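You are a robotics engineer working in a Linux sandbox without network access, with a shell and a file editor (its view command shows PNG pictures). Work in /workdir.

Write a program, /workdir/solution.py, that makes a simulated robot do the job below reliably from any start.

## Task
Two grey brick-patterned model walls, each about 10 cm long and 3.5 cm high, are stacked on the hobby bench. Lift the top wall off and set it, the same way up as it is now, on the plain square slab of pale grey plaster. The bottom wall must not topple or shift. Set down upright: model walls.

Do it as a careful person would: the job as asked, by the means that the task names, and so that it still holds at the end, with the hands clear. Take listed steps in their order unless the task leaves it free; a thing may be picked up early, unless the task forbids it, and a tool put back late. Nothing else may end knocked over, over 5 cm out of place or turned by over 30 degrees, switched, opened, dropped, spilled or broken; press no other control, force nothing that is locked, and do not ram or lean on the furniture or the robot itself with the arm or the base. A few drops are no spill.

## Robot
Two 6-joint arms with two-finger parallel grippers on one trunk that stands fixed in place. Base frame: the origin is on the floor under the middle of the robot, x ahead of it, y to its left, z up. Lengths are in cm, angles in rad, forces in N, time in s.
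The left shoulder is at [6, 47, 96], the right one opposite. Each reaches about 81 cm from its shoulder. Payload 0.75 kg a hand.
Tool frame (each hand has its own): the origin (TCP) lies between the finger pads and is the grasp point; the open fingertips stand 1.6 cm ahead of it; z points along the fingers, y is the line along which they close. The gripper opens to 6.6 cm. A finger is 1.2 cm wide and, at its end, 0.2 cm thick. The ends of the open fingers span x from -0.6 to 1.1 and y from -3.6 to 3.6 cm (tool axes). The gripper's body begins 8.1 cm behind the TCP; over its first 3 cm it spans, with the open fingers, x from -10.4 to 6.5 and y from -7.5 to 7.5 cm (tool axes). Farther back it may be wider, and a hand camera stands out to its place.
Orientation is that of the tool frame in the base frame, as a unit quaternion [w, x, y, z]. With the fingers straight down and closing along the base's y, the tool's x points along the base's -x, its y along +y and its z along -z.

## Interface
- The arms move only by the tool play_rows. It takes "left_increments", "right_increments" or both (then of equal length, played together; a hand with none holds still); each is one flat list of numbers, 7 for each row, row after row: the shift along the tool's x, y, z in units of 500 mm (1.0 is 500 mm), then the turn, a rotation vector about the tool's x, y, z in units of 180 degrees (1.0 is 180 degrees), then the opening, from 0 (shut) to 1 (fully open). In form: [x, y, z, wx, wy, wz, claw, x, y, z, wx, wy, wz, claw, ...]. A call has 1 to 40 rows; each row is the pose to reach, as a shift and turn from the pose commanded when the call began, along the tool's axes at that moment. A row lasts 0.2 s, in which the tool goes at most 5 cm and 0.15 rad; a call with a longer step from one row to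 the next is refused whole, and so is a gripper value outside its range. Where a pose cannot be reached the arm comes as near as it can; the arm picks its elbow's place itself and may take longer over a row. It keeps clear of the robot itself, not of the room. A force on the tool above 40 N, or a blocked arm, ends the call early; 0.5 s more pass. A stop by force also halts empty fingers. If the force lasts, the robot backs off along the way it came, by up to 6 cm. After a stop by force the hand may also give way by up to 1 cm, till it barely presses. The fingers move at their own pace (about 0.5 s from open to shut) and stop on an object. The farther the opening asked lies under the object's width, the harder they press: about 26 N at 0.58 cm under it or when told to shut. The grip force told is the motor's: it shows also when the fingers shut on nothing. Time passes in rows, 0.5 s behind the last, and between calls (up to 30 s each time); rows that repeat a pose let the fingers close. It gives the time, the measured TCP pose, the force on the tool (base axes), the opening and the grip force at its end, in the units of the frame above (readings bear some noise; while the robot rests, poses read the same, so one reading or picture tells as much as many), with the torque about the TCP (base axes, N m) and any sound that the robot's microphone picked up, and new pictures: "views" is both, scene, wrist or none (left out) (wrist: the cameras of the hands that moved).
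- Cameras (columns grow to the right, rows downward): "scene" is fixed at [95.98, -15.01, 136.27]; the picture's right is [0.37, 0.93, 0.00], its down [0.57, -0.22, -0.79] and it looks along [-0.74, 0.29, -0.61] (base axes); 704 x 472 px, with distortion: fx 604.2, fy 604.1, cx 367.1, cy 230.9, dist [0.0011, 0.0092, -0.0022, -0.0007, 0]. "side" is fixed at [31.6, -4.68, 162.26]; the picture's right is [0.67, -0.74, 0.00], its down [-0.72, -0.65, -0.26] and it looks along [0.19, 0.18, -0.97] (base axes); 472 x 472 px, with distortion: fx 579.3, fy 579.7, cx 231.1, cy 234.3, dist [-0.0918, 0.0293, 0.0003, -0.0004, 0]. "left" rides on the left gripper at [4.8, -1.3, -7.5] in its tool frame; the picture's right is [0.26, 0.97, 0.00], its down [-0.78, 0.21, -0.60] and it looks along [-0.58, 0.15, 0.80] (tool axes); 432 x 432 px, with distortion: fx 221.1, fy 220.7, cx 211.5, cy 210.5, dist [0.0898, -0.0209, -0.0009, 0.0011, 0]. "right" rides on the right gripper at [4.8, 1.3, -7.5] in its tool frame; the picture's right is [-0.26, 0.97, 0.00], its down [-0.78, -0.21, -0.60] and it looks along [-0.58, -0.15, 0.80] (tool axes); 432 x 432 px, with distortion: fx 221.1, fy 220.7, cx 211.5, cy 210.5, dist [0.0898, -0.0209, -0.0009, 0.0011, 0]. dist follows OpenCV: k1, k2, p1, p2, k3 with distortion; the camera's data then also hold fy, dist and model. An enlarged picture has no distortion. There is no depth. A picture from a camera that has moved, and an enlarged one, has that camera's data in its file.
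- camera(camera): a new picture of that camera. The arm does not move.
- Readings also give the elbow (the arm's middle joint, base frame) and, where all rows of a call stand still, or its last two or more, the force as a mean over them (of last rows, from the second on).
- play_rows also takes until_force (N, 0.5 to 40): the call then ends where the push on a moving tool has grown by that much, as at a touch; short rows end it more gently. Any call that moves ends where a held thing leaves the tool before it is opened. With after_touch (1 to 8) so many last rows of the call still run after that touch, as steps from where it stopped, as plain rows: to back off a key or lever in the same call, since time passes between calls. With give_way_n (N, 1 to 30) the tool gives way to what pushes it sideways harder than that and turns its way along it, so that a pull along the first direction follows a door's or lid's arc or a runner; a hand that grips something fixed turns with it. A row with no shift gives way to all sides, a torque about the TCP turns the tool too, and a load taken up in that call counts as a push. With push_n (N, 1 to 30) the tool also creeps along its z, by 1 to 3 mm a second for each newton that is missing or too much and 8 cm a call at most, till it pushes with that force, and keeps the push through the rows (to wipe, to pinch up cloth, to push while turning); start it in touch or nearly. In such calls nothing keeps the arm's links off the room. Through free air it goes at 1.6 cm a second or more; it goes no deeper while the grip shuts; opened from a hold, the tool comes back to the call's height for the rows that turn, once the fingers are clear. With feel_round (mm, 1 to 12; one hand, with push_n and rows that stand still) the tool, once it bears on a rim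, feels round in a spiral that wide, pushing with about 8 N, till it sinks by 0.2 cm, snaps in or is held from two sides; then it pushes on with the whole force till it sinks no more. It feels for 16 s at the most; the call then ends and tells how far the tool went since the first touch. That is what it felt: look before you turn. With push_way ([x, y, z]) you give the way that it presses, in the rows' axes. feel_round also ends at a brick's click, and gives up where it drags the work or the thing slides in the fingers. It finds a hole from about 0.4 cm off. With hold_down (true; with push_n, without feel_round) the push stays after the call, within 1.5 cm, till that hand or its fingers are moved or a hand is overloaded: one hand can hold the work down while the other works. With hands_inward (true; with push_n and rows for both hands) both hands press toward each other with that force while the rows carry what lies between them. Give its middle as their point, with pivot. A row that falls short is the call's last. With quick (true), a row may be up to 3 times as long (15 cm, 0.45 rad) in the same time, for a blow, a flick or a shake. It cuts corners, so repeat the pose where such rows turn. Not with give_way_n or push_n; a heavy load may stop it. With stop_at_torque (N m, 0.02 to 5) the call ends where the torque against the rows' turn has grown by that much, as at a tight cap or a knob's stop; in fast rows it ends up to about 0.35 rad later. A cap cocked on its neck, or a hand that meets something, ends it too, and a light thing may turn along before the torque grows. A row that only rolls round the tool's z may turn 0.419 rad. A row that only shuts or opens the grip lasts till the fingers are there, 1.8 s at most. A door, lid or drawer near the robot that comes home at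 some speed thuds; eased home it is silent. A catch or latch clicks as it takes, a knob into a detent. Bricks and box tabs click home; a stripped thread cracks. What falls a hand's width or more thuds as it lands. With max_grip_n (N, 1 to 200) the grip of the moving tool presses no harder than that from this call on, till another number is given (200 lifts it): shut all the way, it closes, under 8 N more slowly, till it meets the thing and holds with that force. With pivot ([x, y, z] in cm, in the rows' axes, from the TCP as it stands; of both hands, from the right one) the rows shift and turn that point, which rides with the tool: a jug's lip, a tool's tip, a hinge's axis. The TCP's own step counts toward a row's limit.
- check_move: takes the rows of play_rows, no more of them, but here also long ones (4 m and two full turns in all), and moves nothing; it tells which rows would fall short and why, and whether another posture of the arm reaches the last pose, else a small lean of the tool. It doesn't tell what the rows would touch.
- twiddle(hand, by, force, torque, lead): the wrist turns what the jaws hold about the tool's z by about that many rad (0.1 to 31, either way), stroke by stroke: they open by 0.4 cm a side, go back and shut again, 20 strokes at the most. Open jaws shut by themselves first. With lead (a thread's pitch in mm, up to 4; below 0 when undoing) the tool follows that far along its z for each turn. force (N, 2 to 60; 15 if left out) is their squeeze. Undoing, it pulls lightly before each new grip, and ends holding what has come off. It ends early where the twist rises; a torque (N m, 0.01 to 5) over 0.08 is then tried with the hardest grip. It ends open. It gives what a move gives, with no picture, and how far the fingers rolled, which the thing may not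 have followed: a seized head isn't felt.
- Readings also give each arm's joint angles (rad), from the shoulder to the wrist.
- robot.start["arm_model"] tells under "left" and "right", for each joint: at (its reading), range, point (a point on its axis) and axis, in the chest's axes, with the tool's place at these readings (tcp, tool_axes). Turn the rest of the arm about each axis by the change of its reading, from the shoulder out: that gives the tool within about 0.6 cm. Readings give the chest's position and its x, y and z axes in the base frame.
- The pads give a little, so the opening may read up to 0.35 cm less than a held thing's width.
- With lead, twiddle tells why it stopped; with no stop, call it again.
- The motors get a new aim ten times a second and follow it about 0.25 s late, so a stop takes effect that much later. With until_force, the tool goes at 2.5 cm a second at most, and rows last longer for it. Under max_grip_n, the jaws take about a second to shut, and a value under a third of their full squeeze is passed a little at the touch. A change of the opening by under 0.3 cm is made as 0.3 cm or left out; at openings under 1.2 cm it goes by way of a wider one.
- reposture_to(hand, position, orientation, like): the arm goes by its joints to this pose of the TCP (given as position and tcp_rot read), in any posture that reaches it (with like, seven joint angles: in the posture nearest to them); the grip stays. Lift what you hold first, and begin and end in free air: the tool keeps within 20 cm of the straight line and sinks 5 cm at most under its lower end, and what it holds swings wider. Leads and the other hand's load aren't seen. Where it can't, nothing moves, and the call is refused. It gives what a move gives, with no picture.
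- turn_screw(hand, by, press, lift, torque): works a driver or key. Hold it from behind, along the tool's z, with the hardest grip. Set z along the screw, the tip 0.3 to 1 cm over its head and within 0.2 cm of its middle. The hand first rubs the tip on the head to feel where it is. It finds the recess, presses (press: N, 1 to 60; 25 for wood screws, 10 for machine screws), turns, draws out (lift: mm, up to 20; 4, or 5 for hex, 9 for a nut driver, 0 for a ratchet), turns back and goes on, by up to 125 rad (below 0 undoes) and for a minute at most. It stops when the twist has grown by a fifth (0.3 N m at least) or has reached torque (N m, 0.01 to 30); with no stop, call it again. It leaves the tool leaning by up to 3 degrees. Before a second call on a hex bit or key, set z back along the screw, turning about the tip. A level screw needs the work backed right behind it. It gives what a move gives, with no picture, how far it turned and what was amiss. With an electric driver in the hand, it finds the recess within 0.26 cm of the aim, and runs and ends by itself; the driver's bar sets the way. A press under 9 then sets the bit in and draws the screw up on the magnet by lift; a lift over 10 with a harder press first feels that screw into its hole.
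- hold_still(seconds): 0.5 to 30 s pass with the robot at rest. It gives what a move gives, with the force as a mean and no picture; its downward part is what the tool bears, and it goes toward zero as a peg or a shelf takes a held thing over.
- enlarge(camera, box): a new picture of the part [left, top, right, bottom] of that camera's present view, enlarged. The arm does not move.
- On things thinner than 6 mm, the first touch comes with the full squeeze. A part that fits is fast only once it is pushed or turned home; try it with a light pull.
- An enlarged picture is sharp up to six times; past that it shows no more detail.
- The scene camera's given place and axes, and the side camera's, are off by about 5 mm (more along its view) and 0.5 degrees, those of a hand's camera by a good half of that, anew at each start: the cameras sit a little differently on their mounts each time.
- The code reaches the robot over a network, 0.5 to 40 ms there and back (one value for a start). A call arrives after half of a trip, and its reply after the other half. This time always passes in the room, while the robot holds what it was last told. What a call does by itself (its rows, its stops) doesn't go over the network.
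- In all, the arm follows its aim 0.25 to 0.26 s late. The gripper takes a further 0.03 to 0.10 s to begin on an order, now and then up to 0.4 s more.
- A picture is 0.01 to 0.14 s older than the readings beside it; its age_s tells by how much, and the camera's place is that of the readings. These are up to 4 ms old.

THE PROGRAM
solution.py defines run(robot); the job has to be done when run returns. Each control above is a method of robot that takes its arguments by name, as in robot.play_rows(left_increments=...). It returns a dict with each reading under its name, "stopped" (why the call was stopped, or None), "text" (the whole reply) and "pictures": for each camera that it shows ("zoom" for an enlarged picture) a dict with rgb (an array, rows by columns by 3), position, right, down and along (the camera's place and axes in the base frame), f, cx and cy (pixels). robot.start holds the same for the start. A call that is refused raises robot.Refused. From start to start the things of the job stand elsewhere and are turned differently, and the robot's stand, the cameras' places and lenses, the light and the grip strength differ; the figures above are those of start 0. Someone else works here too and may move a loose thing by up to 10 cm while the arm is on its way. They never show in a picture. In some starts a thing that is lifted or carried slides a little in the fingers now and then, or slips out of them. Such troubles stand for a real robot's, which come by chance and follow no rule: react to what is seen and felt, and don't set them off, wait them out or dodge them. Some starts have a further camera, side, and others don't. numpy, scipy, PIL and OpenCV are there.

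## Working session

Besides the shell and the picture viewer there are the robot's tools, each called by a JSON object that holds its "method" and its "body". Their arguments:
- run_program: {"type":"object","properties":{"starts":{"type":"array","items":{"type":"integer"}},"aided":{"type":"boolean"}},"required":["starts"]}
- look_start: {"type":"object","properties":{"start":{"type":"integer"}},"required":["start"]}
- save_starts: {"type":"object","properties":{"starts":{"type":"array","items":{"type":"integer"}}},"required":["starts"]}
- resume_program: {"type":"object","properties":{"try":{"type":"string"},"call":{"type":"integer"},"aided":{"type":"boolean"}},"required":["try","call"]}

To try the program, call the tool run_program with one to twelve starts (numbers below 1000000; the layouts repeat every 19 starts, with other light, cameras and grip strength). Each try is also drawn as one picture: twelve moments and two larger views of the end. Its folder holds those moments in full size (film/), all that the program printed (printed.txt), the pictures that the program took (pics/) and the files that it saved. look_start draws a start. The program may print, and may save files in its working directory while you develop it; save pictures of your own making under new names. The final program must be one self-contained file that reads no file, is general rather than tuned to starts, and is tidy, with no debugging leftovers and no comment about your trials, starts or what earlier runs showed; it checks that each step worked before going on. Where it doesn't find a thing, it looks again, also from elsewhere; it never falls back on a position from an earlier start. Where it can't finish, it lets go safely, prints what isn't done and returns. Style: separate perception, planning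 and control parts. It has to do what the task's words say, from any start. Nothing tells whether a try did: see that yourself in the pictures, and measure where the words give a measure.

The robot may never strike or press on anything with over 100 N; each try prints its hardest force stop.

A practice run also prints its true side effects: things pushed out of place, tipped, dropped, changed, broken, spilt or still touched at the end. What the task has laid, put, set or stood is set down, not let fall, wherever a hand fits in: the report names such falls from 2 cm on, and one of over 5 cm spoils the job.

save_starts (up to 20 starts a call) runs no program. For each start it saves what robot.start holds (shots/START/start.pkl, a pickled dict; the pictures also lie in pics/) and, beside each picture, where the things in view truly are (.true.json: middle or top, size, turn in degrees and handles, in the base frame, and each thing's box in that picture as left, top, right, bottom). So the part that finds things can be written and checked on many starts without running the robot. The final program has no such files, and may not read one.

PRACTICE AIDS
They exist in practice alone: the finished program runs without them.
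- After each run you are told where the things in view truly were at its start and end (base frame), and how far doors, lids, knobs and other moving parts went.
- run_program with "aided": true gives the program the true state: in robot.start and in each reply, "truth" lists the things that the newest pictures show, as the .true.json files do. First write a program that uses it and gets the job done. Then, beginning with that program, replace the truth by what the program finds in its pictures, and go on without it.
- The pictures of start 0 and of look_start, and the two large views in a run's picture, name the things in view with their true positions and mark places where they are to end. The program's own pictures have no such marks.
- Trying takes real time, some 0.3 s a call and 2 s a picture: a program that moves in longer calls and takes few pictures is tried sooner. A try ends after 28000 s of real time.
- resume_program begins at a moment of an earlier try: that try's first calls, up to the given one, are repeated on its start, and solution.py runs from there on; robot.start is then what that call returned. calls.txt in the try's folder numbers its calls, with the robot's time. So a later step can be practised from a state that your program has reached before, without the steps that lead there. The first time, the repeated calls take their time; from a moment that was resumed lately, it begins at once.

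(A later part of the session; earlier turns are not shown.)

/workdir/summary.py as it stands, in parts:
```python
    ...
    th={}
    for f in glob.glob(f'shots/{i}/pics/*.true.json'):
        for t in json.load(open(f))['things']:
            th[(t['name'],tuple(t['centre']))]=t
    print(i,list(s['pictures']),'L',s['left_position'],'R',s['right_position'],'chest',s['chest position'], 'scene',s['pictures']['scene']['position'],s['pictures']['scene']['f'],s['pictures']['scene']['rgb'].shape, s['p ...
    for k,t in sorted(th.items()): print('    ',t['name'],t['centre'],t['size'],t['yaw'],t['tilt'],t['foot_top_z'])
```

View /workdir/sheet_scene0.png

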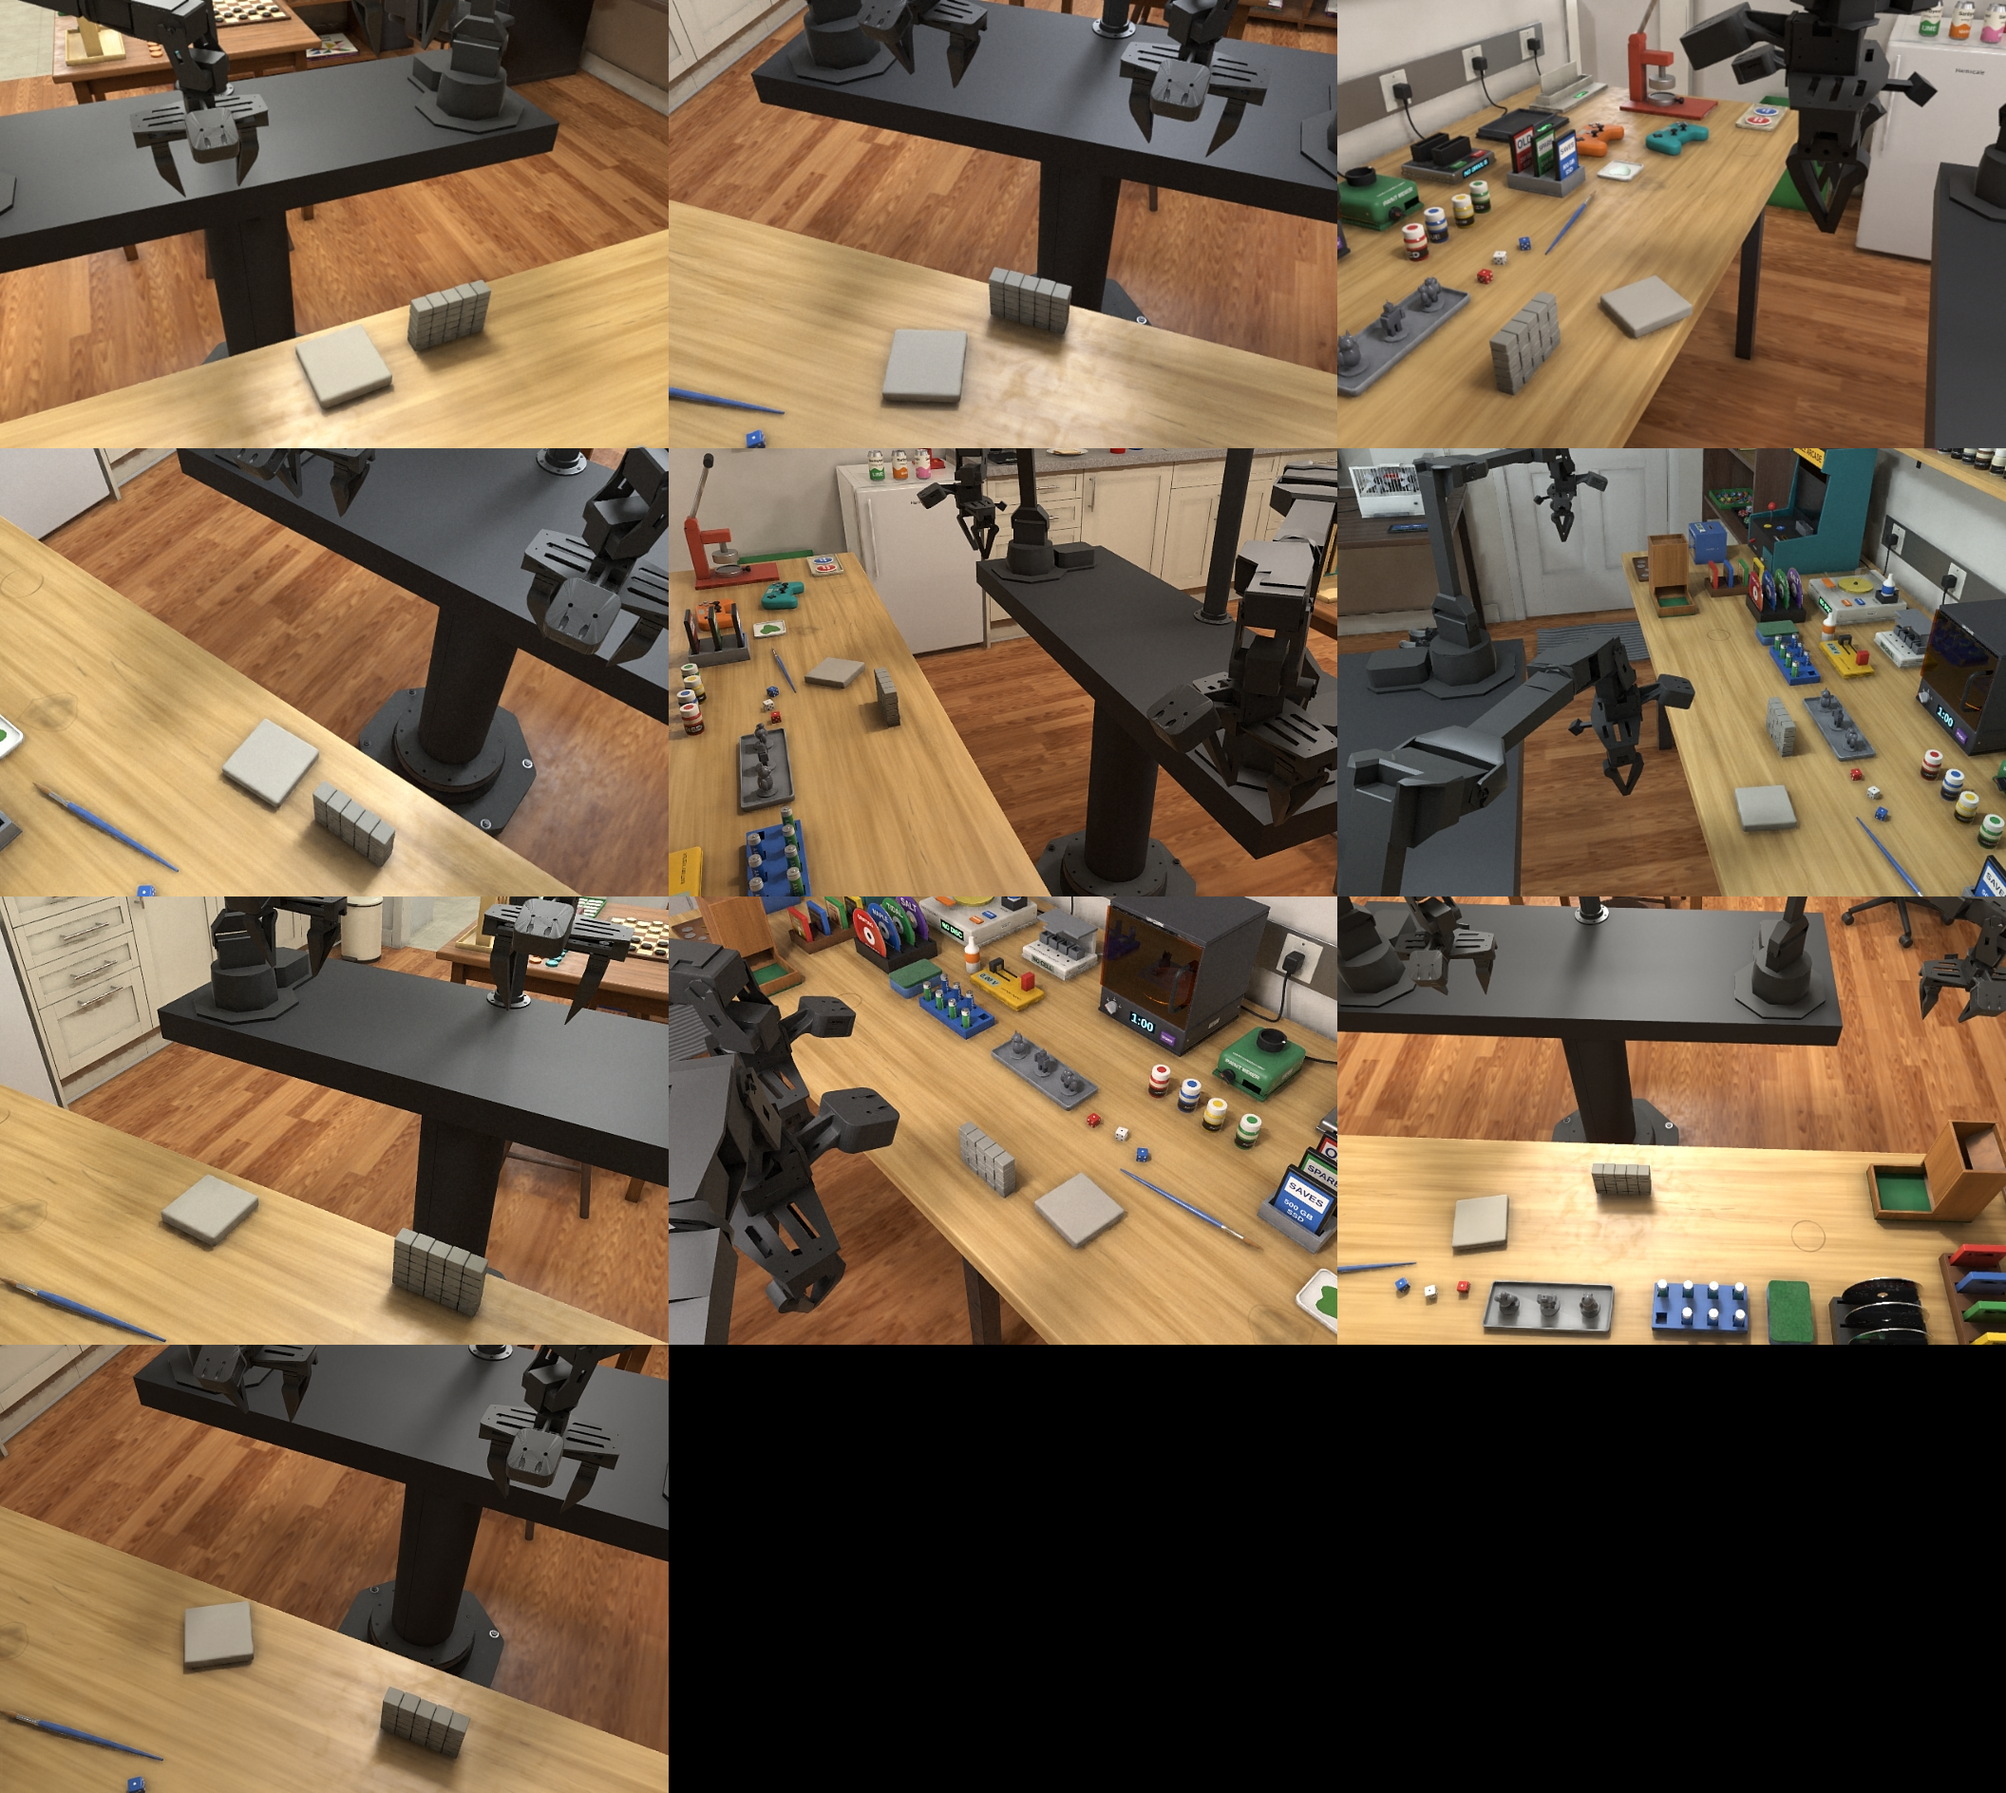

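View /workdir/sheet_scene1.png

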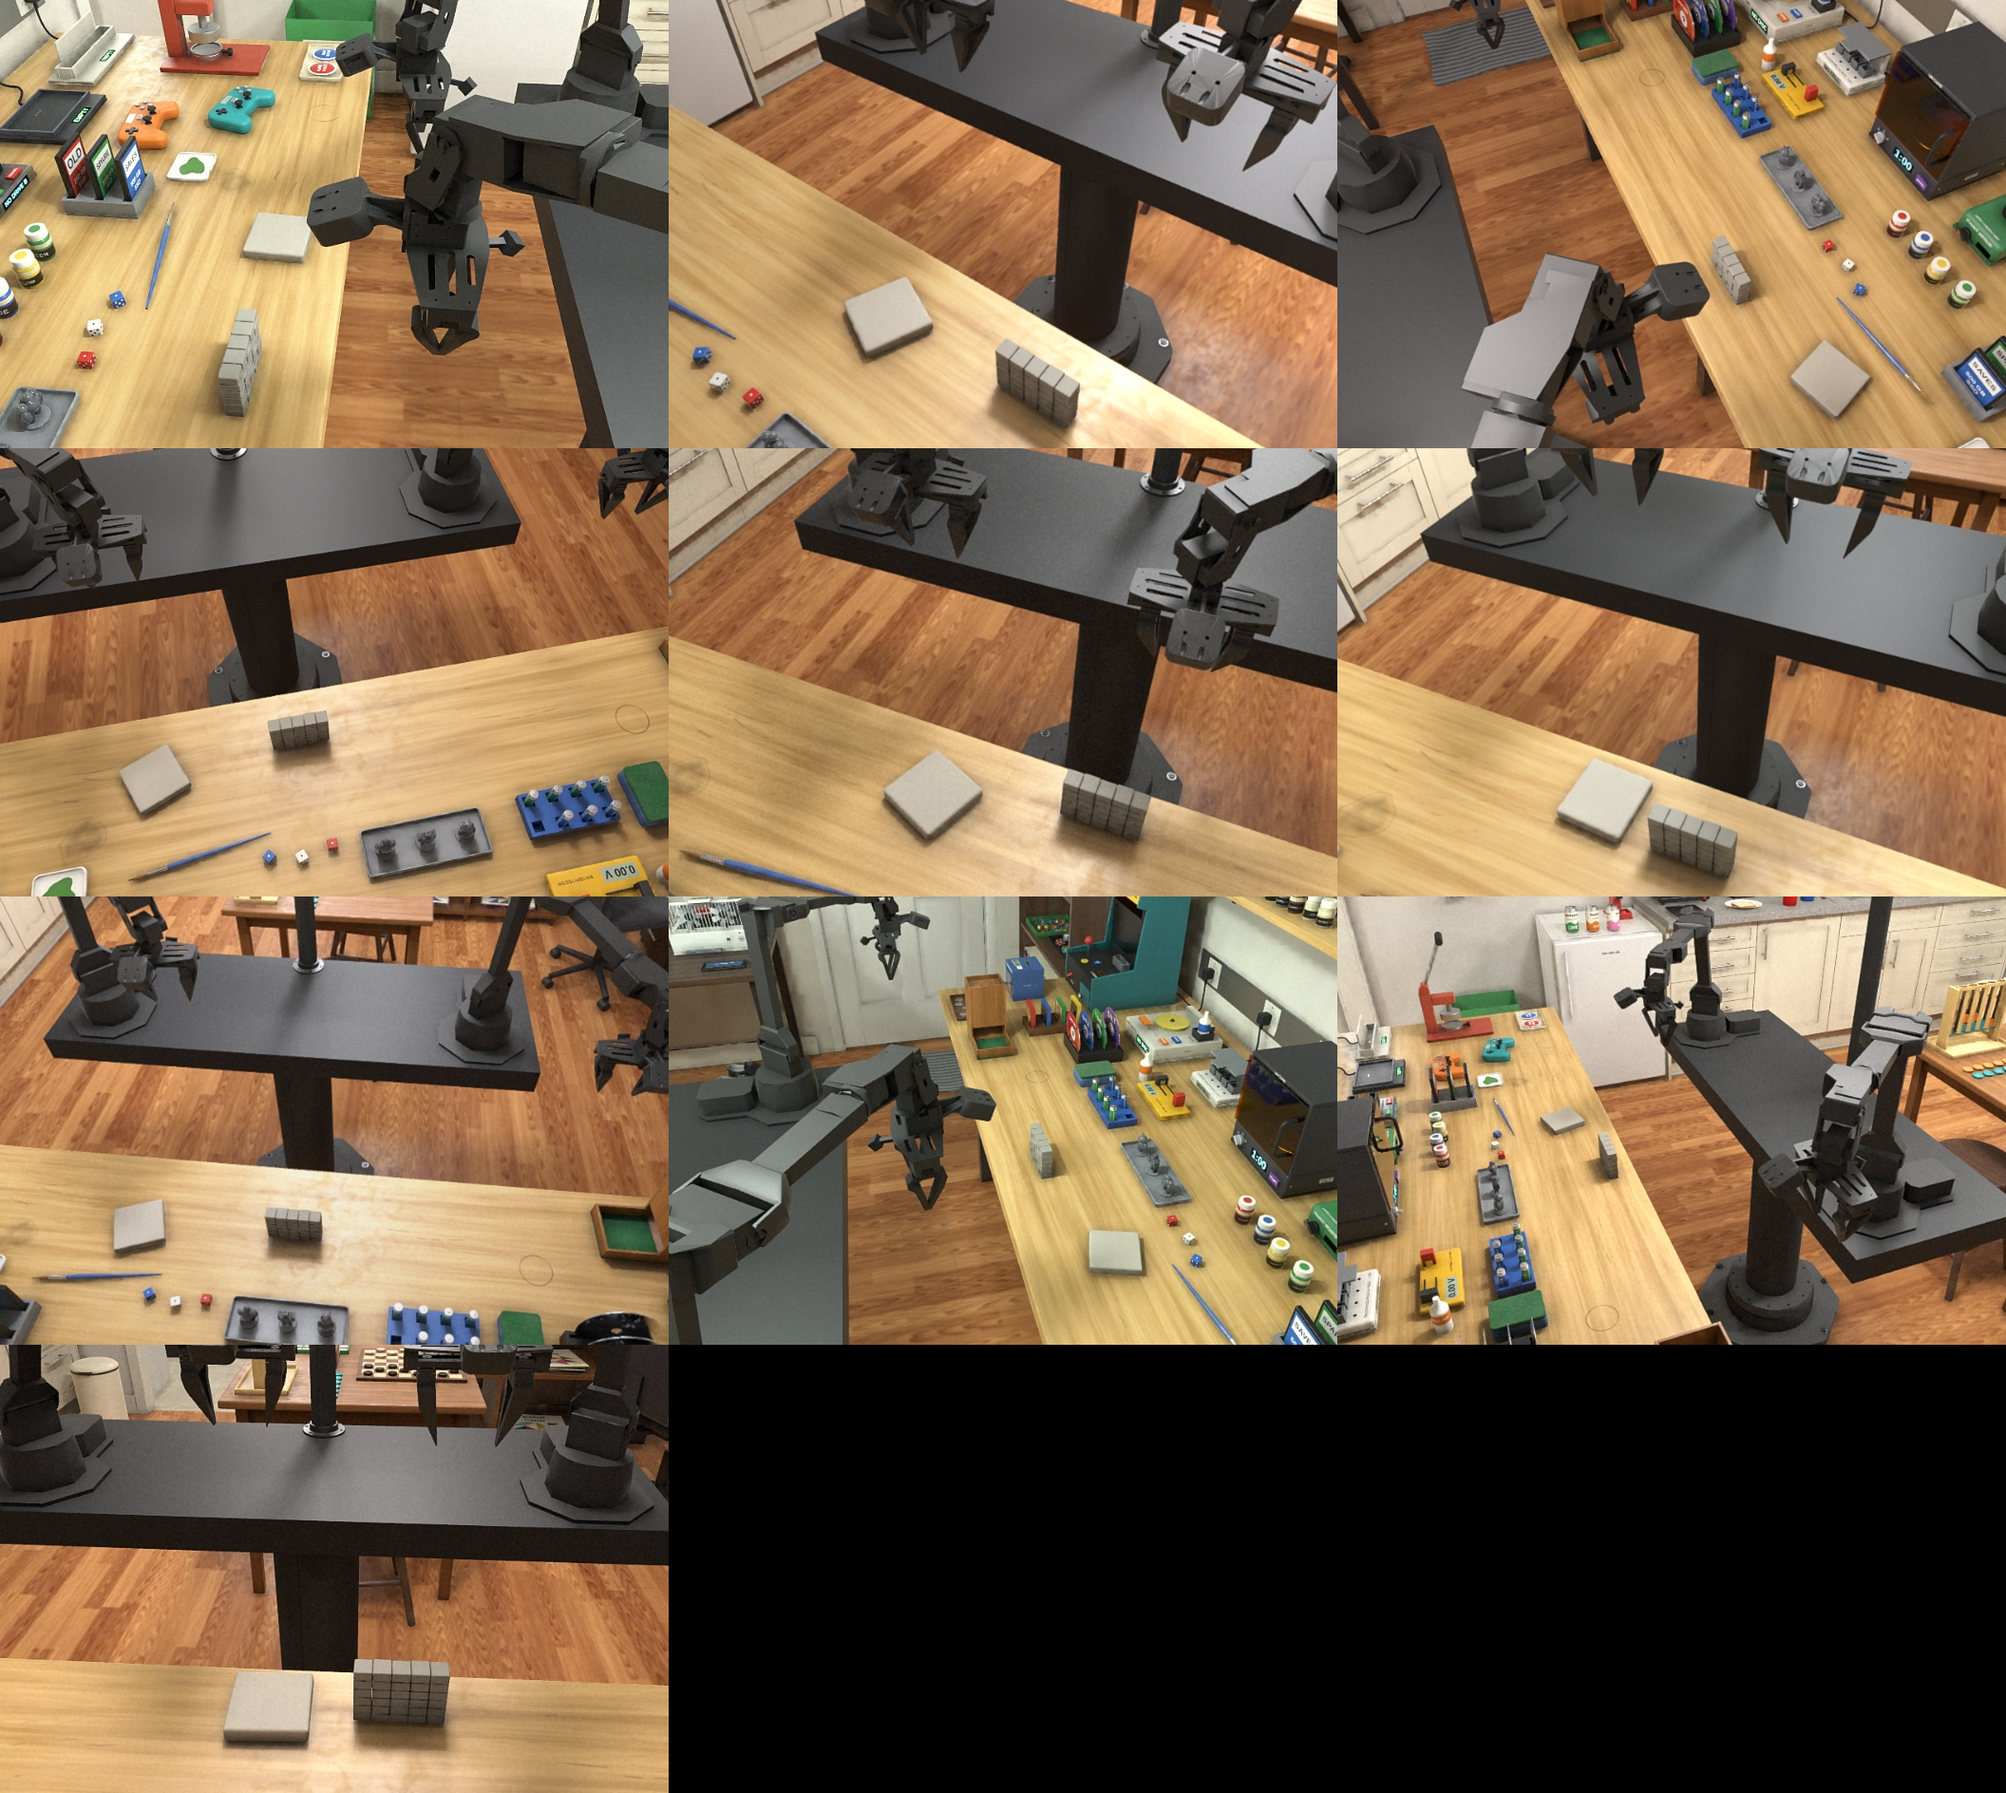

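```bash
cd /workdir; python3 -c "
from PIL import Image
import pickle
for cam in ['side']:
    W=Image.new('RGB',(400*5,400*4))
    for j in range(20):
        im=Image.open(f'shots/{j}/pics/000_{cam}.png'); 
        s=pickle.load(open(f'shots/{j}/start.pkl','rb'))['pictures'][cam]; print(j,im.size,s['position'],s['along'],s['f'],s['dist'])
        im.thumbnail((400,400)); W.paste(im,((j%5)*400,(j//5)*400))
    W.save(f'sheet_{cam}.jpg',quality=90)
for j in range(20):
    s=pickle.load(open(f'shots/{j}/start.pkl','rb'))['pictures']
    print(j,s['left']['dist'],s['left']['cx'],s['scene']['dist'],s['scene']['model'])
"
```

```text
0 (472, 472) [ 31.6   -4.68 162.26] [ 0.1937  0.1752 -0.9653] 579.3 [-0.0918  0.0293  0.0003 -0.0004  0.    ]
1 (472, 472) [ 1.8600e+01 -7.0000e-02  1.6244e+02] [ 0.4042  0.0861 -0.9106] 579.3 [-0.0918  0.0293  0.0003 -0.0004  0.    ]
2 (472, 472) [  5.56   3.33 192.01] [ 0.4177  0.0438 -0.9075] 579.3 [-0.0918  0.0293  0.0003 -0.0004  0.    ]
3 (472, 472) [ 25.33 -10.76 159.54] [ 0.3354  0.2273 -0.9142] 579.3 [-0.0918  0.0293  0.0003 -0.0004  0.    ]
4 (472, 472) [ 90.45  29.18 183.05] [-0.4232 -0.0402 -0.9051] 355.4 [-0.0918  0.0293  0.0003 -0.0004  0.    ]
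5 (472, 472) [ 76.64  41.28 218.71] [-0.2455 -0.0533 -0.9679] 481.8 [-0.0918  0.0293  0.0003 -0.0004  0.    ]
6 (472, 472) [ 20.45  -5.92 202.26] [ 0.2481  0.0541 -0.9672] 579.3 [-0.0918  0.0293  0.0003 -0.0004  0.    ]
7 (472, 472) [ 60.93  16.21 165.42] [-0.1646 -0.2935 -0.9417] 579.3 [-0.0918  0.0293  0.0003 -0.0004  0.    ]
8 (472, 472) [ 76.15  36.75 222.91] [-0.2613 -0.0653 -0.963 ] 471.6 [-0.0918  0.0293  0.0003 -0.0004  0.    ]
9 (472, 472) [4.0460e+01 1.3000e-01 1.6964e+02] [ 0.252  -0.0057 -0.9677] 579.3 [-0.0918  0.0293  0.0003 -0.0004  0.    ]
10 (472, 472) [ 21.44  -0.67 162.76] [ 0.3983 -0.0047 -0.9172] 579.3 [-0.0918  0.0293  0.0003 -0.0004  0.    ]
11 (472, 472) [ 11.57  -5.45 193.95] [ 0.3846  0.2095 -0.899 ] 579.3 [-0.0918  0.0293  0.0003 -0.0004  0.    ]
12 (472, 472) [ 29.18  25.28 190.8 ] [ 0.2147 -0.343  -0.9145] 579.3 [-0.0918  0.0293  0.0003 -0.0004  0.    ]
13 (472, 472) [ 13.35  26.65 185.45] [ 0.3985 -0.0384 -0.9163] 342.9 [-0.0918  0.0293  0.0003 -0.0004  0.    ]
14 (472, 472) [ 38.12  -1.42 202.36] [ 0.064   0.0166 -0.9978] 579.3 [-0.0918  0.0293  0.0003 -0.0004  0.    ]
15 (472, 472) [ 25.78   5.9  162.99] [ 0.3141 -0.0142 -0.9493] 579.3 [-0.0918  0.0293  0.0003 -0.0004  0.    ]
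16 (472, 472) [ 33.64  22.1  192.82] [ 0.1983 -0.2812 -0.9389] 579.3 [-0.0918  0.0293  0.0003 -0.0004  0.    ]
17 (472, 472) [ 64.03  39.48 190.08] [-0.2749 -0.1835 -0.9438] 337.0 [-0.0918  0.0293  0.0003 -0.0004  0.    ]
18 (472, 472) [ 70.45  46.09 186.59] [-0.3517 -0.2339 -0.9064] 340.8 [-0.0918  0.0293  0.0003 -0.0004  0.    ]
19 (472, 472) [ 19.29  -5.19 159.11] [ 0.4144  0.2542 -0.8739] 579.3 [-0.0918  0.0293  0.0003 -0.0004  0.    ]
0 [ 0.0898 -0.0209 -0.0009  0.0011  0.    ] 211.5 [ 0.0011  0.0092 -0.0022 -0.0007  0.    ] radial
1 [ 0.0898 -0.0209 -0.0009  0.0011  0.    ] 211.5 [ 0.0011  0.0092 -0.0022 -0.0007  0.    ] radial
2 [ 0.0898 -0.0209 -0.0009  0.0011  0.    ] 211.5 [ 0.0011  0.0092 -0.0022 -0.0007  0.    ] radial
3 [ 0.0898 -0.0209 -0.0009  0.0011  0.    ] 211.5 [ 0.0011  0.0092 -0.0022 -0.0007  0.    ] radial
4 [ 0.0898 -0.0209 -0.0009  0.0011  0.    ] 211.5 [ 0.0011  0.0092 -0.0022 -0.0007  0.    ] radial
5 [ 0.0898 -0.0209 -0.0009  0.0011  0.    ] 211.5 [ 0.0011  0.0092 -0.0022 -0.0007  0.    ] radial
6 [ 0.0898 -0.0209 -0.0009  0.0011  0.    ] 211.5 [ 0.0011  0.0092 -0.0022 -0.0007  0.    ] radial
7 [ 0.0898 -0.0209 -0.0009  0.0011  0.    ] 211.5 [ 0.0011  0.0092 -0.0022 -0.0007  0.    ] radial
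8 [ 0.0898 -0.0209 -0.0009  0.0011  0.    ] 211.5 [ 0.0011  0.0092 -0.0022 -0.0007  0.    ] radial
9 [ 0.0898 -0.0209 -0.0009  0.0011  0.    ] 211.5 [ 0.0011  0.0092 -0.0022 -0.0007  0.    ] radial
10 [ 0.0898 -0.0209 -0.0009  0.0011  0.    ] 211.5 [ 0.0011  0.0092 -0.0022 -0.0007  0.    ] radial
11 [ 0.0898 -0.0209 -0.0009  0.0011  0.    ] 211.5 [ 0.0011  0.0092 -0.0022 -0.0007  0.    ] radial
12 [ 0.0898 -0.0209 -0.0009  0.0011  0.    ] 211.5 [ 0.0011  0.0092 -0.0022 -0.0007  0.    ] radial
13 [ 0.0898 -0.0209 -0.0009  0.0011  0.    ] 211.5 [ 0.0011  0.0092 -0.0022 -0.0007  0.    ] radial
14 [ 0.0898 -0.0209 -0.0009  0.0011  0.    ] 211.5 [ 0.0011  0.0092 -0.0022 -0.0007  0.    ] radial
15 [ 0.0898 -0.0209 -0.0009  0.0011  0.    ] 211.5 [ 0.0011  0.0092 -0.0022 -0.0007  0.    ] radial
16 [ 0.0898 -0.0209 -0.0009  0.0011  0.    ] 211.5 [ 0.0011  0.0092 -0.0022 -0.0007  0.    ] radial
17 [ 0.0898 -0.0209 -0.0009  0.0011  0.    ] 211.5 [ 0.0011  0.0092 -0.0022 -0.0007  0.    ] radial
18 [ 0.0898 -0.0209 -0.0009  0.0011  0.    ] 211.5 [ 0.0011  0.0092 -0.0022 -0.0007  0.    ] radial
19 [ 0.0898 -0.0209 -0.0009  0.0011  0.    ] 211.5 [ 0.0011  0.0092 -0.0022 -0.0007  0.    ] radial
```

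View /workdir/sheet_side.jpg

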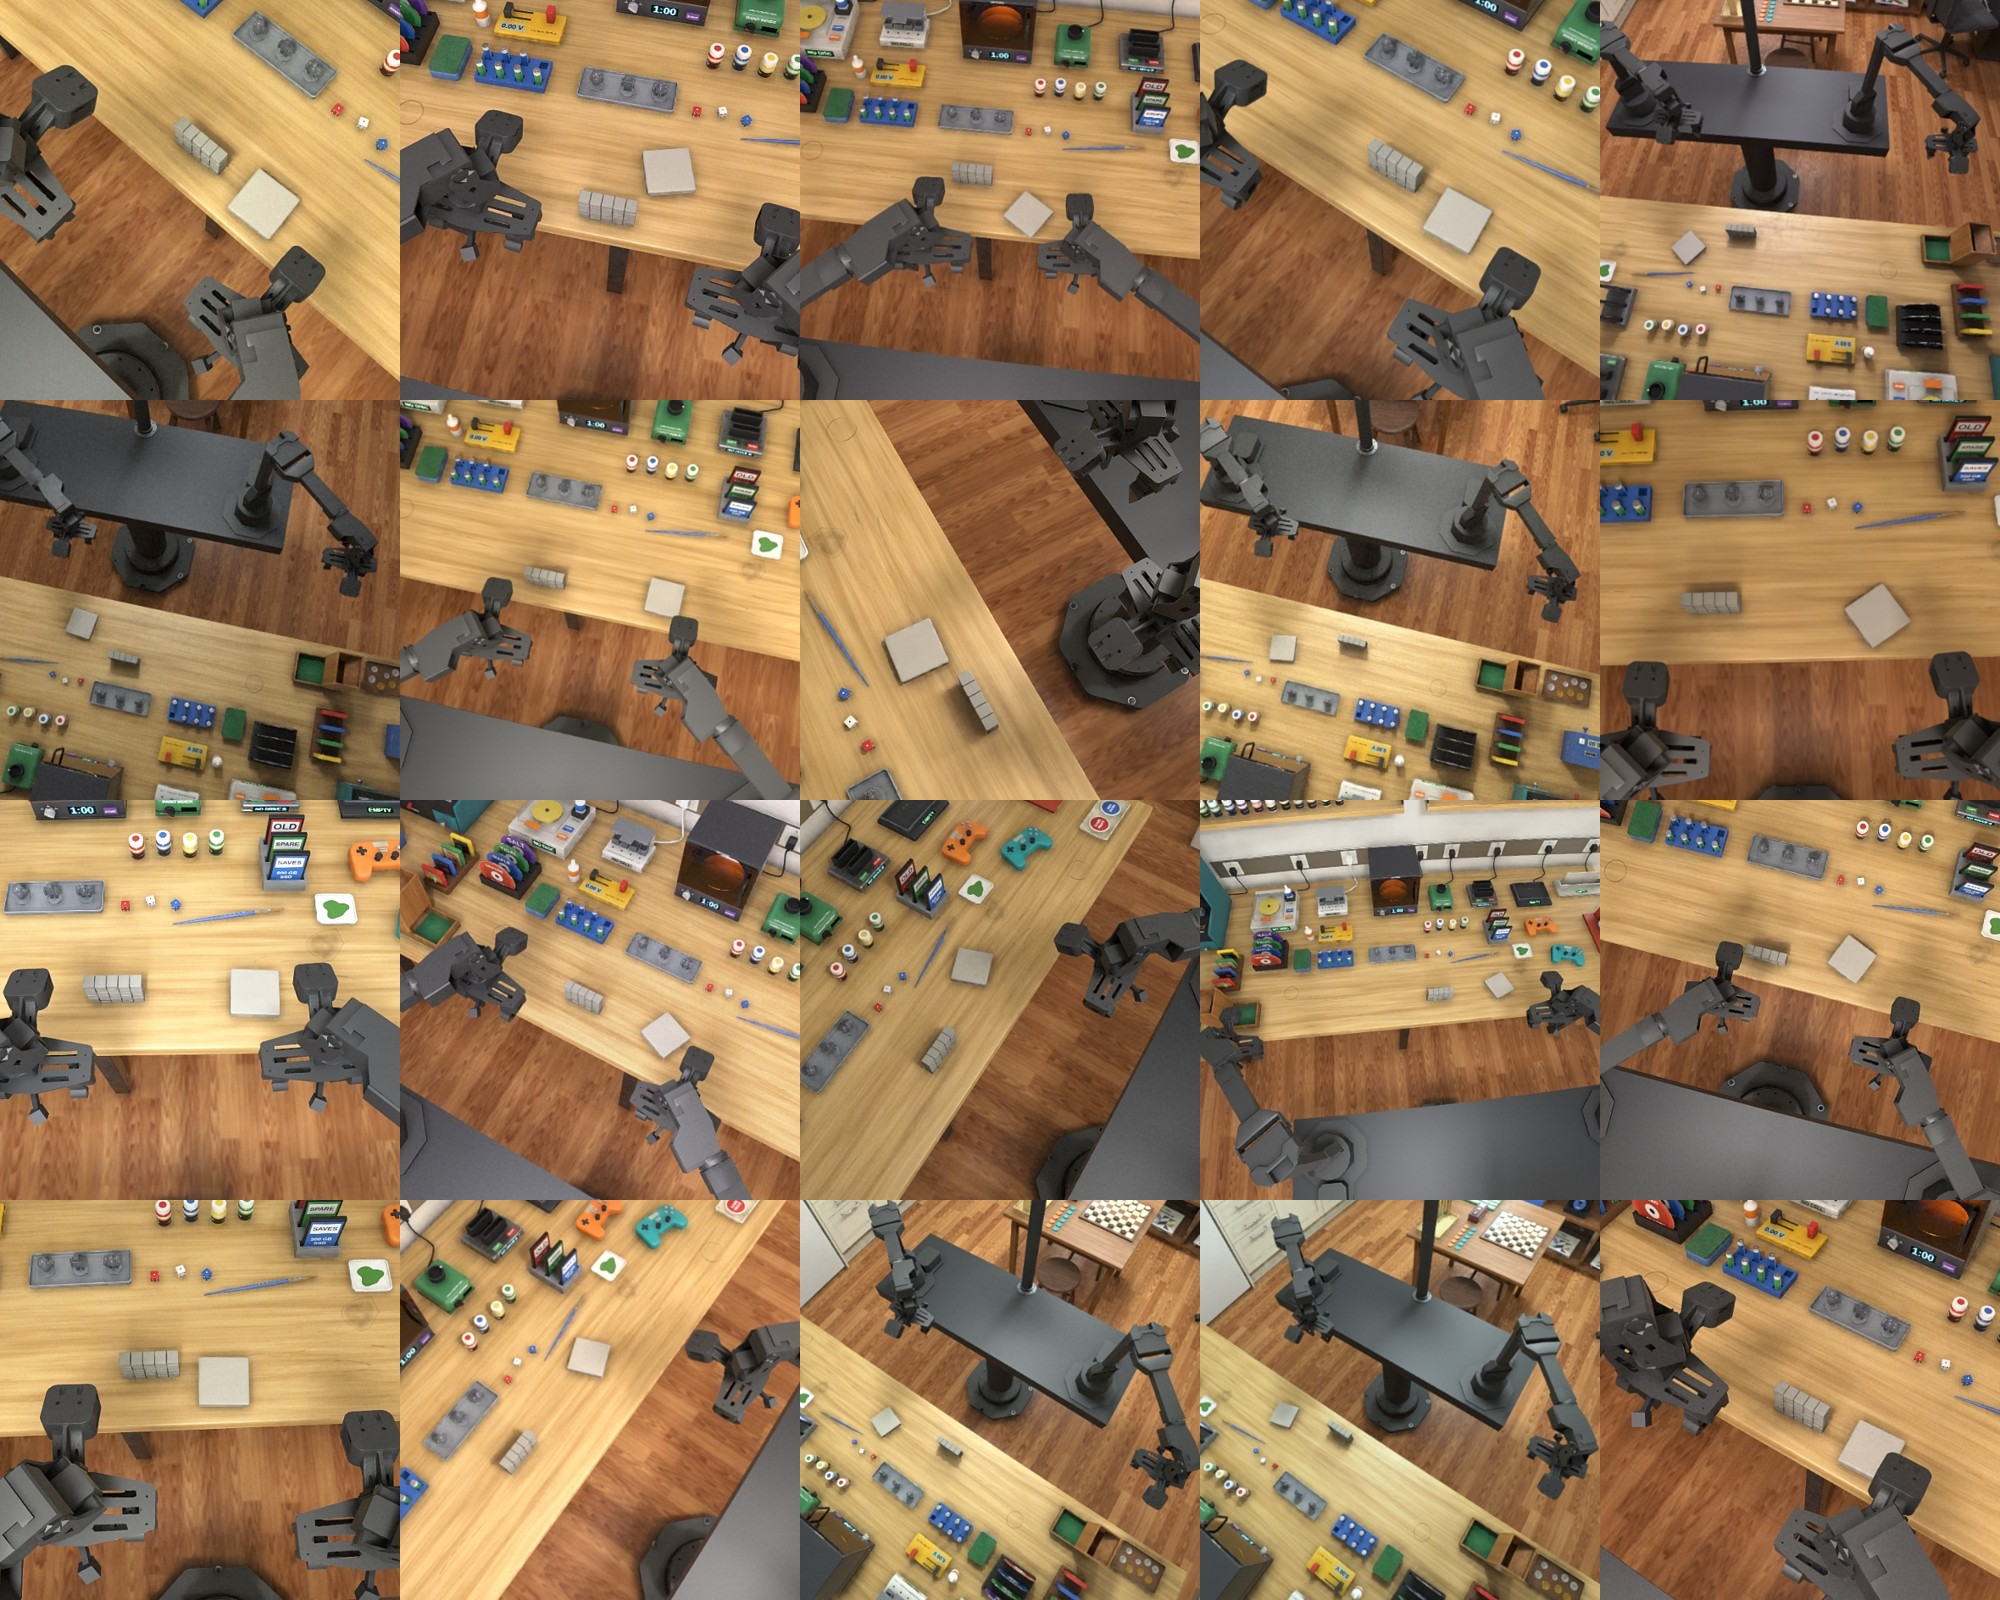

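```bash
cd /workdir; python3 -c "
import scipy,cv2,numpy;print(scipy.__version__,cv2.__version__,numpy.__version__)"; mkdir -p dev; cat > dev/kin.py <<'E'
import numpy as np
from scipy.spatial.transform import Rotation as Rot
def rz(a): return Rot.from_rotvec([0,0,a]).as_matrix()
def ry(a): return Rot.from_rotvec([0,a,0]).as_matrix()
def wrap(a): return (a+np.pi)%(2*np.pi)-np.pi
class Kin:
    def __init__(s,start,side):
        m=start['arm_model'][side]; P=np.array(m['point'])
        s.shoulder=P[1]+start['chest position']
        s.upper=np.linalg.norm(P[3]-P[1]); s.fore=np.linalg.norm(P[5]-P[3]); s.hand=np.linalg.norm(m['tcp']-P[5])
        u=P[3]-P[1]; s.sign=np.sign(m['axis'][0][2]); h=s.sign*m['at'][0]
        s.crook=np.arctan2(u[0]*np.cos(h)+u[1]*np.sin(h),u[2])-m['at'][1]
        s.range=np.array(m['range'])
    def span(s,p,R): return np.linalg.norm(p-s.hand*R[:,2]-s.shoulder)
    def ik(s,p,R):
        w=p-s.hand*R[:,2]-s.shoulder; D=np.linalg.norm(w)
        if D>s.upper+s.fore: return None
        h=np.arctan2(w[1],w[0]); a=np.arctan2(np.hypot(w[0],w[1]),w[2])
        up=a-np.arccos((s.upper**2+D*D-s.fore**2)/(2*s.upper*D)); fo=a+np.arccos((s.fore**2+D*D-s.upper**2)/(2*s.fore*D))
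        M=(rz(h)@ry(fo)).T@R
        q5=np.arctan2(M[1,2],M[0,2]); q6=np.arccos(np.clip(M[2,2],-1,1)); q7=np.arctan2(M[2,1],-M[2,0])
        return np.array([s.sign*h,up-s.crook,0,fo-up+s.crook,s.sign*q5,q6,s.sign*q7])
def tool(heading,tilt,over):
    d=np.array([np.cos(heading),np.sin(heading),0]); up=np.array([0,0,1.])
    z=np.sin(tilt)*d-np.cos(tilt)*up; x=np.cos(tilt)*d+np.sin(tilt)*up
    if not over: x=-x
    return np.column_stack([x,np.cross(z,x),z])
E
cat > dev/reach.py <<'E'
import pickle,json,glob,sys
sys.path.insert(0,'dev')
from kin import *
s=pickle.load(open('shots/0/start.pkl','rb'))
K={a:Kin(s,a) for a in('left','right')}
for a in K:
    q=s[a+'_tcp_rot'];R=Rot.from_quat(q[1:]+q[:1]).as_matrix()
    print(vars(K[a]) if 0 else (K[a].upper,K[a].fore,K[a].hand,K[a].crook),K[a].ik(np.array(s[a+'_position']),R).round(3),s[a+'_joint angles'])
for i in range(19):
    th={}
    for f in glob.glob(f'shots/{i}/pics/*.true.json'):
        for t in json.load(open(f))['things']: th[t['name']]=t
    w=np.array(th['model wall']['centre']);w[2]=86.1;b=np.array(th['plaster model base']['centre']);b[2]=84.3
    out=f'{i:2d} {w[:2]} {b[:2]}'
    for a,sg in(('left',-1),('right',1)):
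      for tl in (40,50,60):
        need=None
        for psi in range(0,60):
            R=tool(np.radians(sg*(90-psi)),np.radians(tl),False)
            if K[a].span(w+[0,-sg*1.0,0],R)<59.7: need=psi;break
        d=b-K[a].shoulder;R=tool(np.arctan2(d[1],d[0]),np.radians(tl),False)
        out+=f' | {a[0]}{tl}: {need} {K[a].span(b,R)-1:.1f}'
    print(out)
E
python3 dev/reach.py
```

```text
1.16.1 4.12.0 2.3.5
(np.float64(30.581244251992104), np.float64(30.004139714379416), np.float64(19.981213676851564), np.float64(0.1958531197441523)) [8.650e-01 6.500e-02 0.000e+00 1.376e+00 1.000e-03 1.712e+00 8.630e-01] [0.866, 0.065, 0.0, 1.377, 0.0, 1.712, 0.864]
(np.float64(30.583884645348768), np.float64(30.00327482125909), np.float64(19.971965351462032), np.float64(0.19602824674929825)) [ 9.360e-01  4.440e-01  0.000e+00  1.254e+00 -1.000e-03  1.457e+00
  9.360e-01] [0.935, 0.443, 0.0, 1.255, 0.0, 1.457, 0.934]
 0 [54.7 15. ] [54.9  0.8] | l40: 0 53.6 | l50: 0 51.0 | l60: 0 49.0 | r40: None 54.7 | r50: None 52.1 | r60: None 50.1
 1 [51.9  5. ] [62.9 -4.4] | l40: 0 62.9 | l50: 0 60.4 | l60: 0 58.4 | r40: 2 57.4 | r50: 0 54.8 | r60: 0 52.8
 2 [61.7 15. ] [53.5  0.2] | l40: 0 53.0 | l50: 0 50.4 | l60: 0 48.4 | r40: None 53.3 | r50: None 50.7 | r60: None 48.7
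 3 [58.  11.2] [56.6 -2.8] | l40: 0 57.3 | l50: 0 54.7 | l60: 0 52.7 | r40: None 53.5 | r50: None 50.9 | r60: None 48.9
 4 [58.  7.] [ 65.1 -11.2] | l40: 0 69.2 | l50: 0 66.7 | l60: 0 64.7 | r40: None 55.4 | r50: 30 52.8 | r60: 16 50.8
 5 [67.2 15. ] [58.6 -2.8] | l40: 23 58.7 | l50: 15 56.1 | l60: 11 54.2 | r40: None 55.0 | r50: None 52.4 | r60: None 50.4
 6 [53.9 15. ] [ 55.9 -15.6] | l40: 0 66.3 | l50: 0 63.8 | l60: 0 61.8 | r40: None 45.3 | r50: None 42.7 | r60: None 40.7
 7 [58.  5.] [63.1 -8.8] | l40: 0 66.1 | l50: 0 63.5 | l60: 0 61.6 | r40: None 55.0 | r50: 19 52.4 | r60: 10 50.4
 8 [58.  16.1] [65.9 -8. ] | l40: 0 67.6 | l50: 0 65.0 | l60: 0 63.0 | r40: None 57.8 | r50: None 55.2 | r60: None 53.2
 9 [63.  14.8] [ 60.6 -15.4] | l40: 3 69.2 | l50: 0 66.6 | l60: 0 64.6 | r40: None 49.4 | r50: None 46.8 | r60: None 44.8
10 [58.  12.7] [ 58.1 -12.4] | l40: 0 65.3 | l50: 0 62.7 | l60: 0 60.7 | r40: None 48.8 | r50: None 46.3 | r60: None 44.3
11 [58.  23.7] [59.8  1.5] | l40: 0 56.7 | l50: 0 54.2 | l60: 0 52.2 | r40: None 58.7 | r50: None 56.2 | r60: None 54.2
12 [58.   3.4] [ 64.2 -19.3] | l40: 3 74.5 | l50: 0 71.9 | l60: 0 69.9 | r40: 32 50.8 | r50: 13 48.2 | r60: 6 46.2
13 [58.  5.] [ 60.7 -20.2] | l40: 0 72.9 | l50: 0 70.4 | l60: 0 68.4 | r40: None 47.2 | r50: 19 44.6 | r60: 10 42.7
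14 [53.9 10. ] [ 58.6 -10.6] | l40: 0 64.3 | l50: 0 61.7 | l60: 0 59.7 | r40: None 50.3 | r50: 20 47.7 | r60: 9 45.7
15 [58.  12.8] [55.4  0. ] | l40: 0 54.5 | l50: 0 51.9 | l60: 0 49.9 | r40: None 54.5 | r50: None 51.9 | r60: None 49.9
16 [63.1 10. ] [ 64.7 -19.4] | l40: 11 74.9 | l50: 5 72.3 | l60: 2 70.3 | r40: None 51.2 | r50: None 48.6 | r60: None 46.6
17 [58.  14.9] [ 64.3 -12.9] | l40: 0 69.8 | l50: 0 67.3 | l60: 0 65.3 | r40: None 53.8 | r50: None 51.3 | r60: None 49.3
18 [53.7 10. ] [ 60.4 -13.8] | l40: 0 67.8 | l50: 0 65.3 | l60: 0 63.3 | r40: None 50.0 | r50: 19 47.5 | r60: 8 45.5
```

```bash
cd /workdir; cat > dev/explore1.py <<'E'
import pickle
from scipy.spatial.transform import Slerp
def pose(r,side):
    q=r[side+'_tcp_rot']; return np.array(r[side+'_position']),Rot.from_quat(list(q[1:])+[q[0]]).as_matrix()
LOG=[]
class Hand:
    def __init__(s,robot,side):
        s.robot,s.side=robot,side; s.p,s.R=pose(robot.start,side); s.claw=1.0
    def go(s,p,R,step=3.0,turn=0.12,**kw):
        rv=Rot.from_matrix(s.R.T@R).as_rotvec(); d=s.R.T@(p-s.p)
        n=int(max(1,np.ceil(np.linalg.norm(d)/step),np.ceil(np.linalg.norm(rv)/turn)))
        rows=[]
        for i in range(1,n+1): rows+=list(d*i/n/50)+list(rv*i/n/np.pi)+[s.claw]
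        r=s.robot.play_rows(**{s.side+'_increments':rows},**kw); s.p,s.R=p,R
        s.show(r); return r
    def show(s,r):
        mp,mR=pose(r,s.side)
        print('t',r['time'],'cmd',s.p.round(2),'err',(mp-s.p).round(2),'rot',np.degrees(Rot.from_matrix(mR@s.R.T).as_rotvec()).round(1),'F',r[s.side+'_wrist_force'],'q',r[s.side+'_joint angles'],r['stopped'])
def run(robot):
    truth=robot.start['truth']; 
    things=truth['things'] if isinstance(truth,dict) else truth
    w=max((t for t in things if t['name']=='model wall'),key=lambda t:t['centre'][2])
    g=np.array(w['centre'])+[0,0,0.7]
    L=Hand(robot,'left')
    def snap(tag):
        r=robot.camera(camera='left'); z=robot.enlarge(camera='left',box=[108,108,324,324]); sc=robot.camera(camera='scene')
        print(tag,{k:(v if k!='rgb' else v.shape) for k,v in z['pictures']['zoom'].items()})
        LOG.append((tag,r,z,sc))
    for over,tl in((False,50),(True,42)):
        R=tool(-np.pi/2,np.radians(tl),over)
        L.go(np.array([45,25,103.]),tool(-np.pi/2,np.radians(20),over) )
        for back in (16,10,6):
            r=L.go(g-back*R[:,2],R)
            r=robot.hold_still(seconds=0.5); L.show(r)
            snap(f'{over}_{back}')
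        L.go(g-16*R[:,2],R)
        L.go(np.array([45,25,103.]),tool(0,np.radians(0),False))
    print(r['text'])
    pickle.dump(LOG,open('log.pkl','wb'))
E
cat dev/kin.py dev/explore1.py > solution.py
```

```text
(no output)
```

{"method": "run_program", "body": {"starts": [3], "aided": true}}

```text
start 3: the program ran to its end; ended at 30 s after 36 calls; force stops 0; side effects: none; picture: runs/002_start3/film.png
truly, at the start (base frame, cm): model wall middle [58.0, 11.2, 85.4], turned -90.0 degrees; plaster model base middle [56.6, -2.8, 80.9], turned -87.0 degrees; model wall middle [58.0, 11.2, 81.8], turned -90.0 degrees
truly, at the end (base frame, cm): model wall middle [58.0, 11.2, 85.4], turned -90.0 degrees; plaster model base middle [56.6, -2.8, 80.9], turned -87.0 degrees; model wall middle [58.0, 11.2, 81.8], turned -90.0 degrees; robot figure middle [80.0, 21.5, 83.0], turned -90.0 degrees; owl figure middle [80.0, 28.0, 82.9], turned -90.0 degrees; rechargeable battery middle [77.4, 39.5, 83.0], turned -90.0 degrees; print tray middle [80.0, 21.5, 80.6], turned -90.0 degrees; golem figure middle [80.0, 15.0, 82.6], turned -90.0 degrees; rechargeable battery middle [77.4, 43.5, 83.0], turned -90.0 degrees; die middle [77.5, 7.0, 80.8], turned -90.0 degrees; rechargeable battery middle [77.4, 47.5, 83.0], turned -90.0 degrees
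2, 0.0, 0.993, 0.73, 1.353, 1.681] None
True_16 {'position': array([ 59.07,  23.11, 106.85]), 'right': array([-0.9654, -0.1938,  0.1743]), 'down': array([-0.2085,  0.9754, -0.0707]), 'along': array([-0.1562, -0.1046, -0.9821]), 'f': 450.1, 'cx': 207.6, 'cy': 204.9, 'age_s': 0.045, 'rgb': (432, 432, 3)}
t 21.9 cmd [58.   17.89 93.53] err [0.09 0.28 0.61] rot [ 0.1 -0.3  0.2] F [5.6, -0.3, 5.9] q [0.29, 0.744, 0.0, 0.997, 0.74, 1.246, 1.67] None
t 22.9 cmd [58.   17.89 93.53] err [0.1  0.25 0.56] rot [ 0.1 -0.3  0.2] F [4.5, 0.4, 6.4] q [0.29, 0.744, 0.0, 0.998, 0.74, 1.244, 1.67] None
True_10 {'position': array([ 59.25,  19.42, 102.86]), 'right': array([-0.967 , -0.1936,  0.1657]), 'down': array([-0.2079,  0.9753, -0.074 ]), 'along': array([-0.1473, -0.106 , -0.9834]), 'f': 450.1, 'cx': 207.6, 'cy': 204.9, 'age_s': 0.038, 'rgb': (432, 432, 3)}
t 23.8 cmd [58.   15.21 90.56] err [-0.14  0.28  0.12] rot [ 0.4  0.5 -0.2] F [-22.8, 8.9, -0.4] q [0.337, 0.812, 0.0, 0.984, 0.745, 1.187, 1.674] None
t 24.8 cmd [58.   15.21 90.56] err [-0.09  0.23  0.12] rot [ 0.4  0.3 -0.1] F [-21.2, 7.9, 1.6] q [0.339, 0.813, 0.0, 0.981, 0.745, 1.185, 1.674] None
True_6 {'position': array([59.18, 16.69, 99.45]), 'right': array([-0.9659, -0.1906,  0.1753]), 'down': array([-0.2049,  0.9764, -0.0676]), 'along': array([-0.1583, -0.1012, -0.9822]), 'f': 450.1, 'cx': 207.6, 'cy': 204.9, 'age_s': 0.027, 'rgb': (432, 432, 3)}
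t 26.2 cmd [58.   21.91 97.99] err [-0.07 -0.07 -2.1 ] rot [ 0.5  2.3 -0. ] F [-3.4, 0.6, -9.1] q [0.223, 0.714, 0.0, 0.99, 0.733, 1.354, 1.676] None
t 29.7 cmd [ 45.  25. 103.] err [ 0.23  0.   -0.93] rot [0.3 1.6 0.3] F [19.1, -10.8, 5.5] q [0.508, 0.337, 0.0, 1.243, 0.009, 1.59, 0.511] None
time: 24.8
left_position: [57.91, 15.44, 90.68]
left_tcp_rot: [0.253, 0.661, -0.661, 0.249]
left_wrist_force: [-21.2, 7.9, 1.6]
left_mean force: [-22.15, 8.84, 0.47]
left_moment: [0.15, 0.28, -0.32]
left_grip_width: 6.61
left_finger_force: 0.1
left_joint angles: [0.339, 0.813, 0.0, 0.981, 0.745, 1.185, 1.674]
left_elbow: [30.4, 38.4, 112.3]
right_position: [32.68, -13.65, 101.97]
right_tcp_rot: [-0.004, 0.001, 1.0, -0.004]
right_wrist_force: [0.0, 0.0, 0.6]
right_mean force: [-0.19, 0.24, 0.13]
right_moment: [0.02, -0.07, -0.04]
right_grip_width: 6.61
right_finger_force: 0.0
right_joint angles: [0.895, 0.244, 0.0, 1.386, 0.002, 1.525, 0.897]
right_elbow: [14.11, -36.81, 123.71]
chest position: [-0.0, -0.01, 96.0]
chest axes: [[1.0, 0.0, 0.0], [0.0, 1.0, 0.0], [0.0, 0.0, 1.0]]
```

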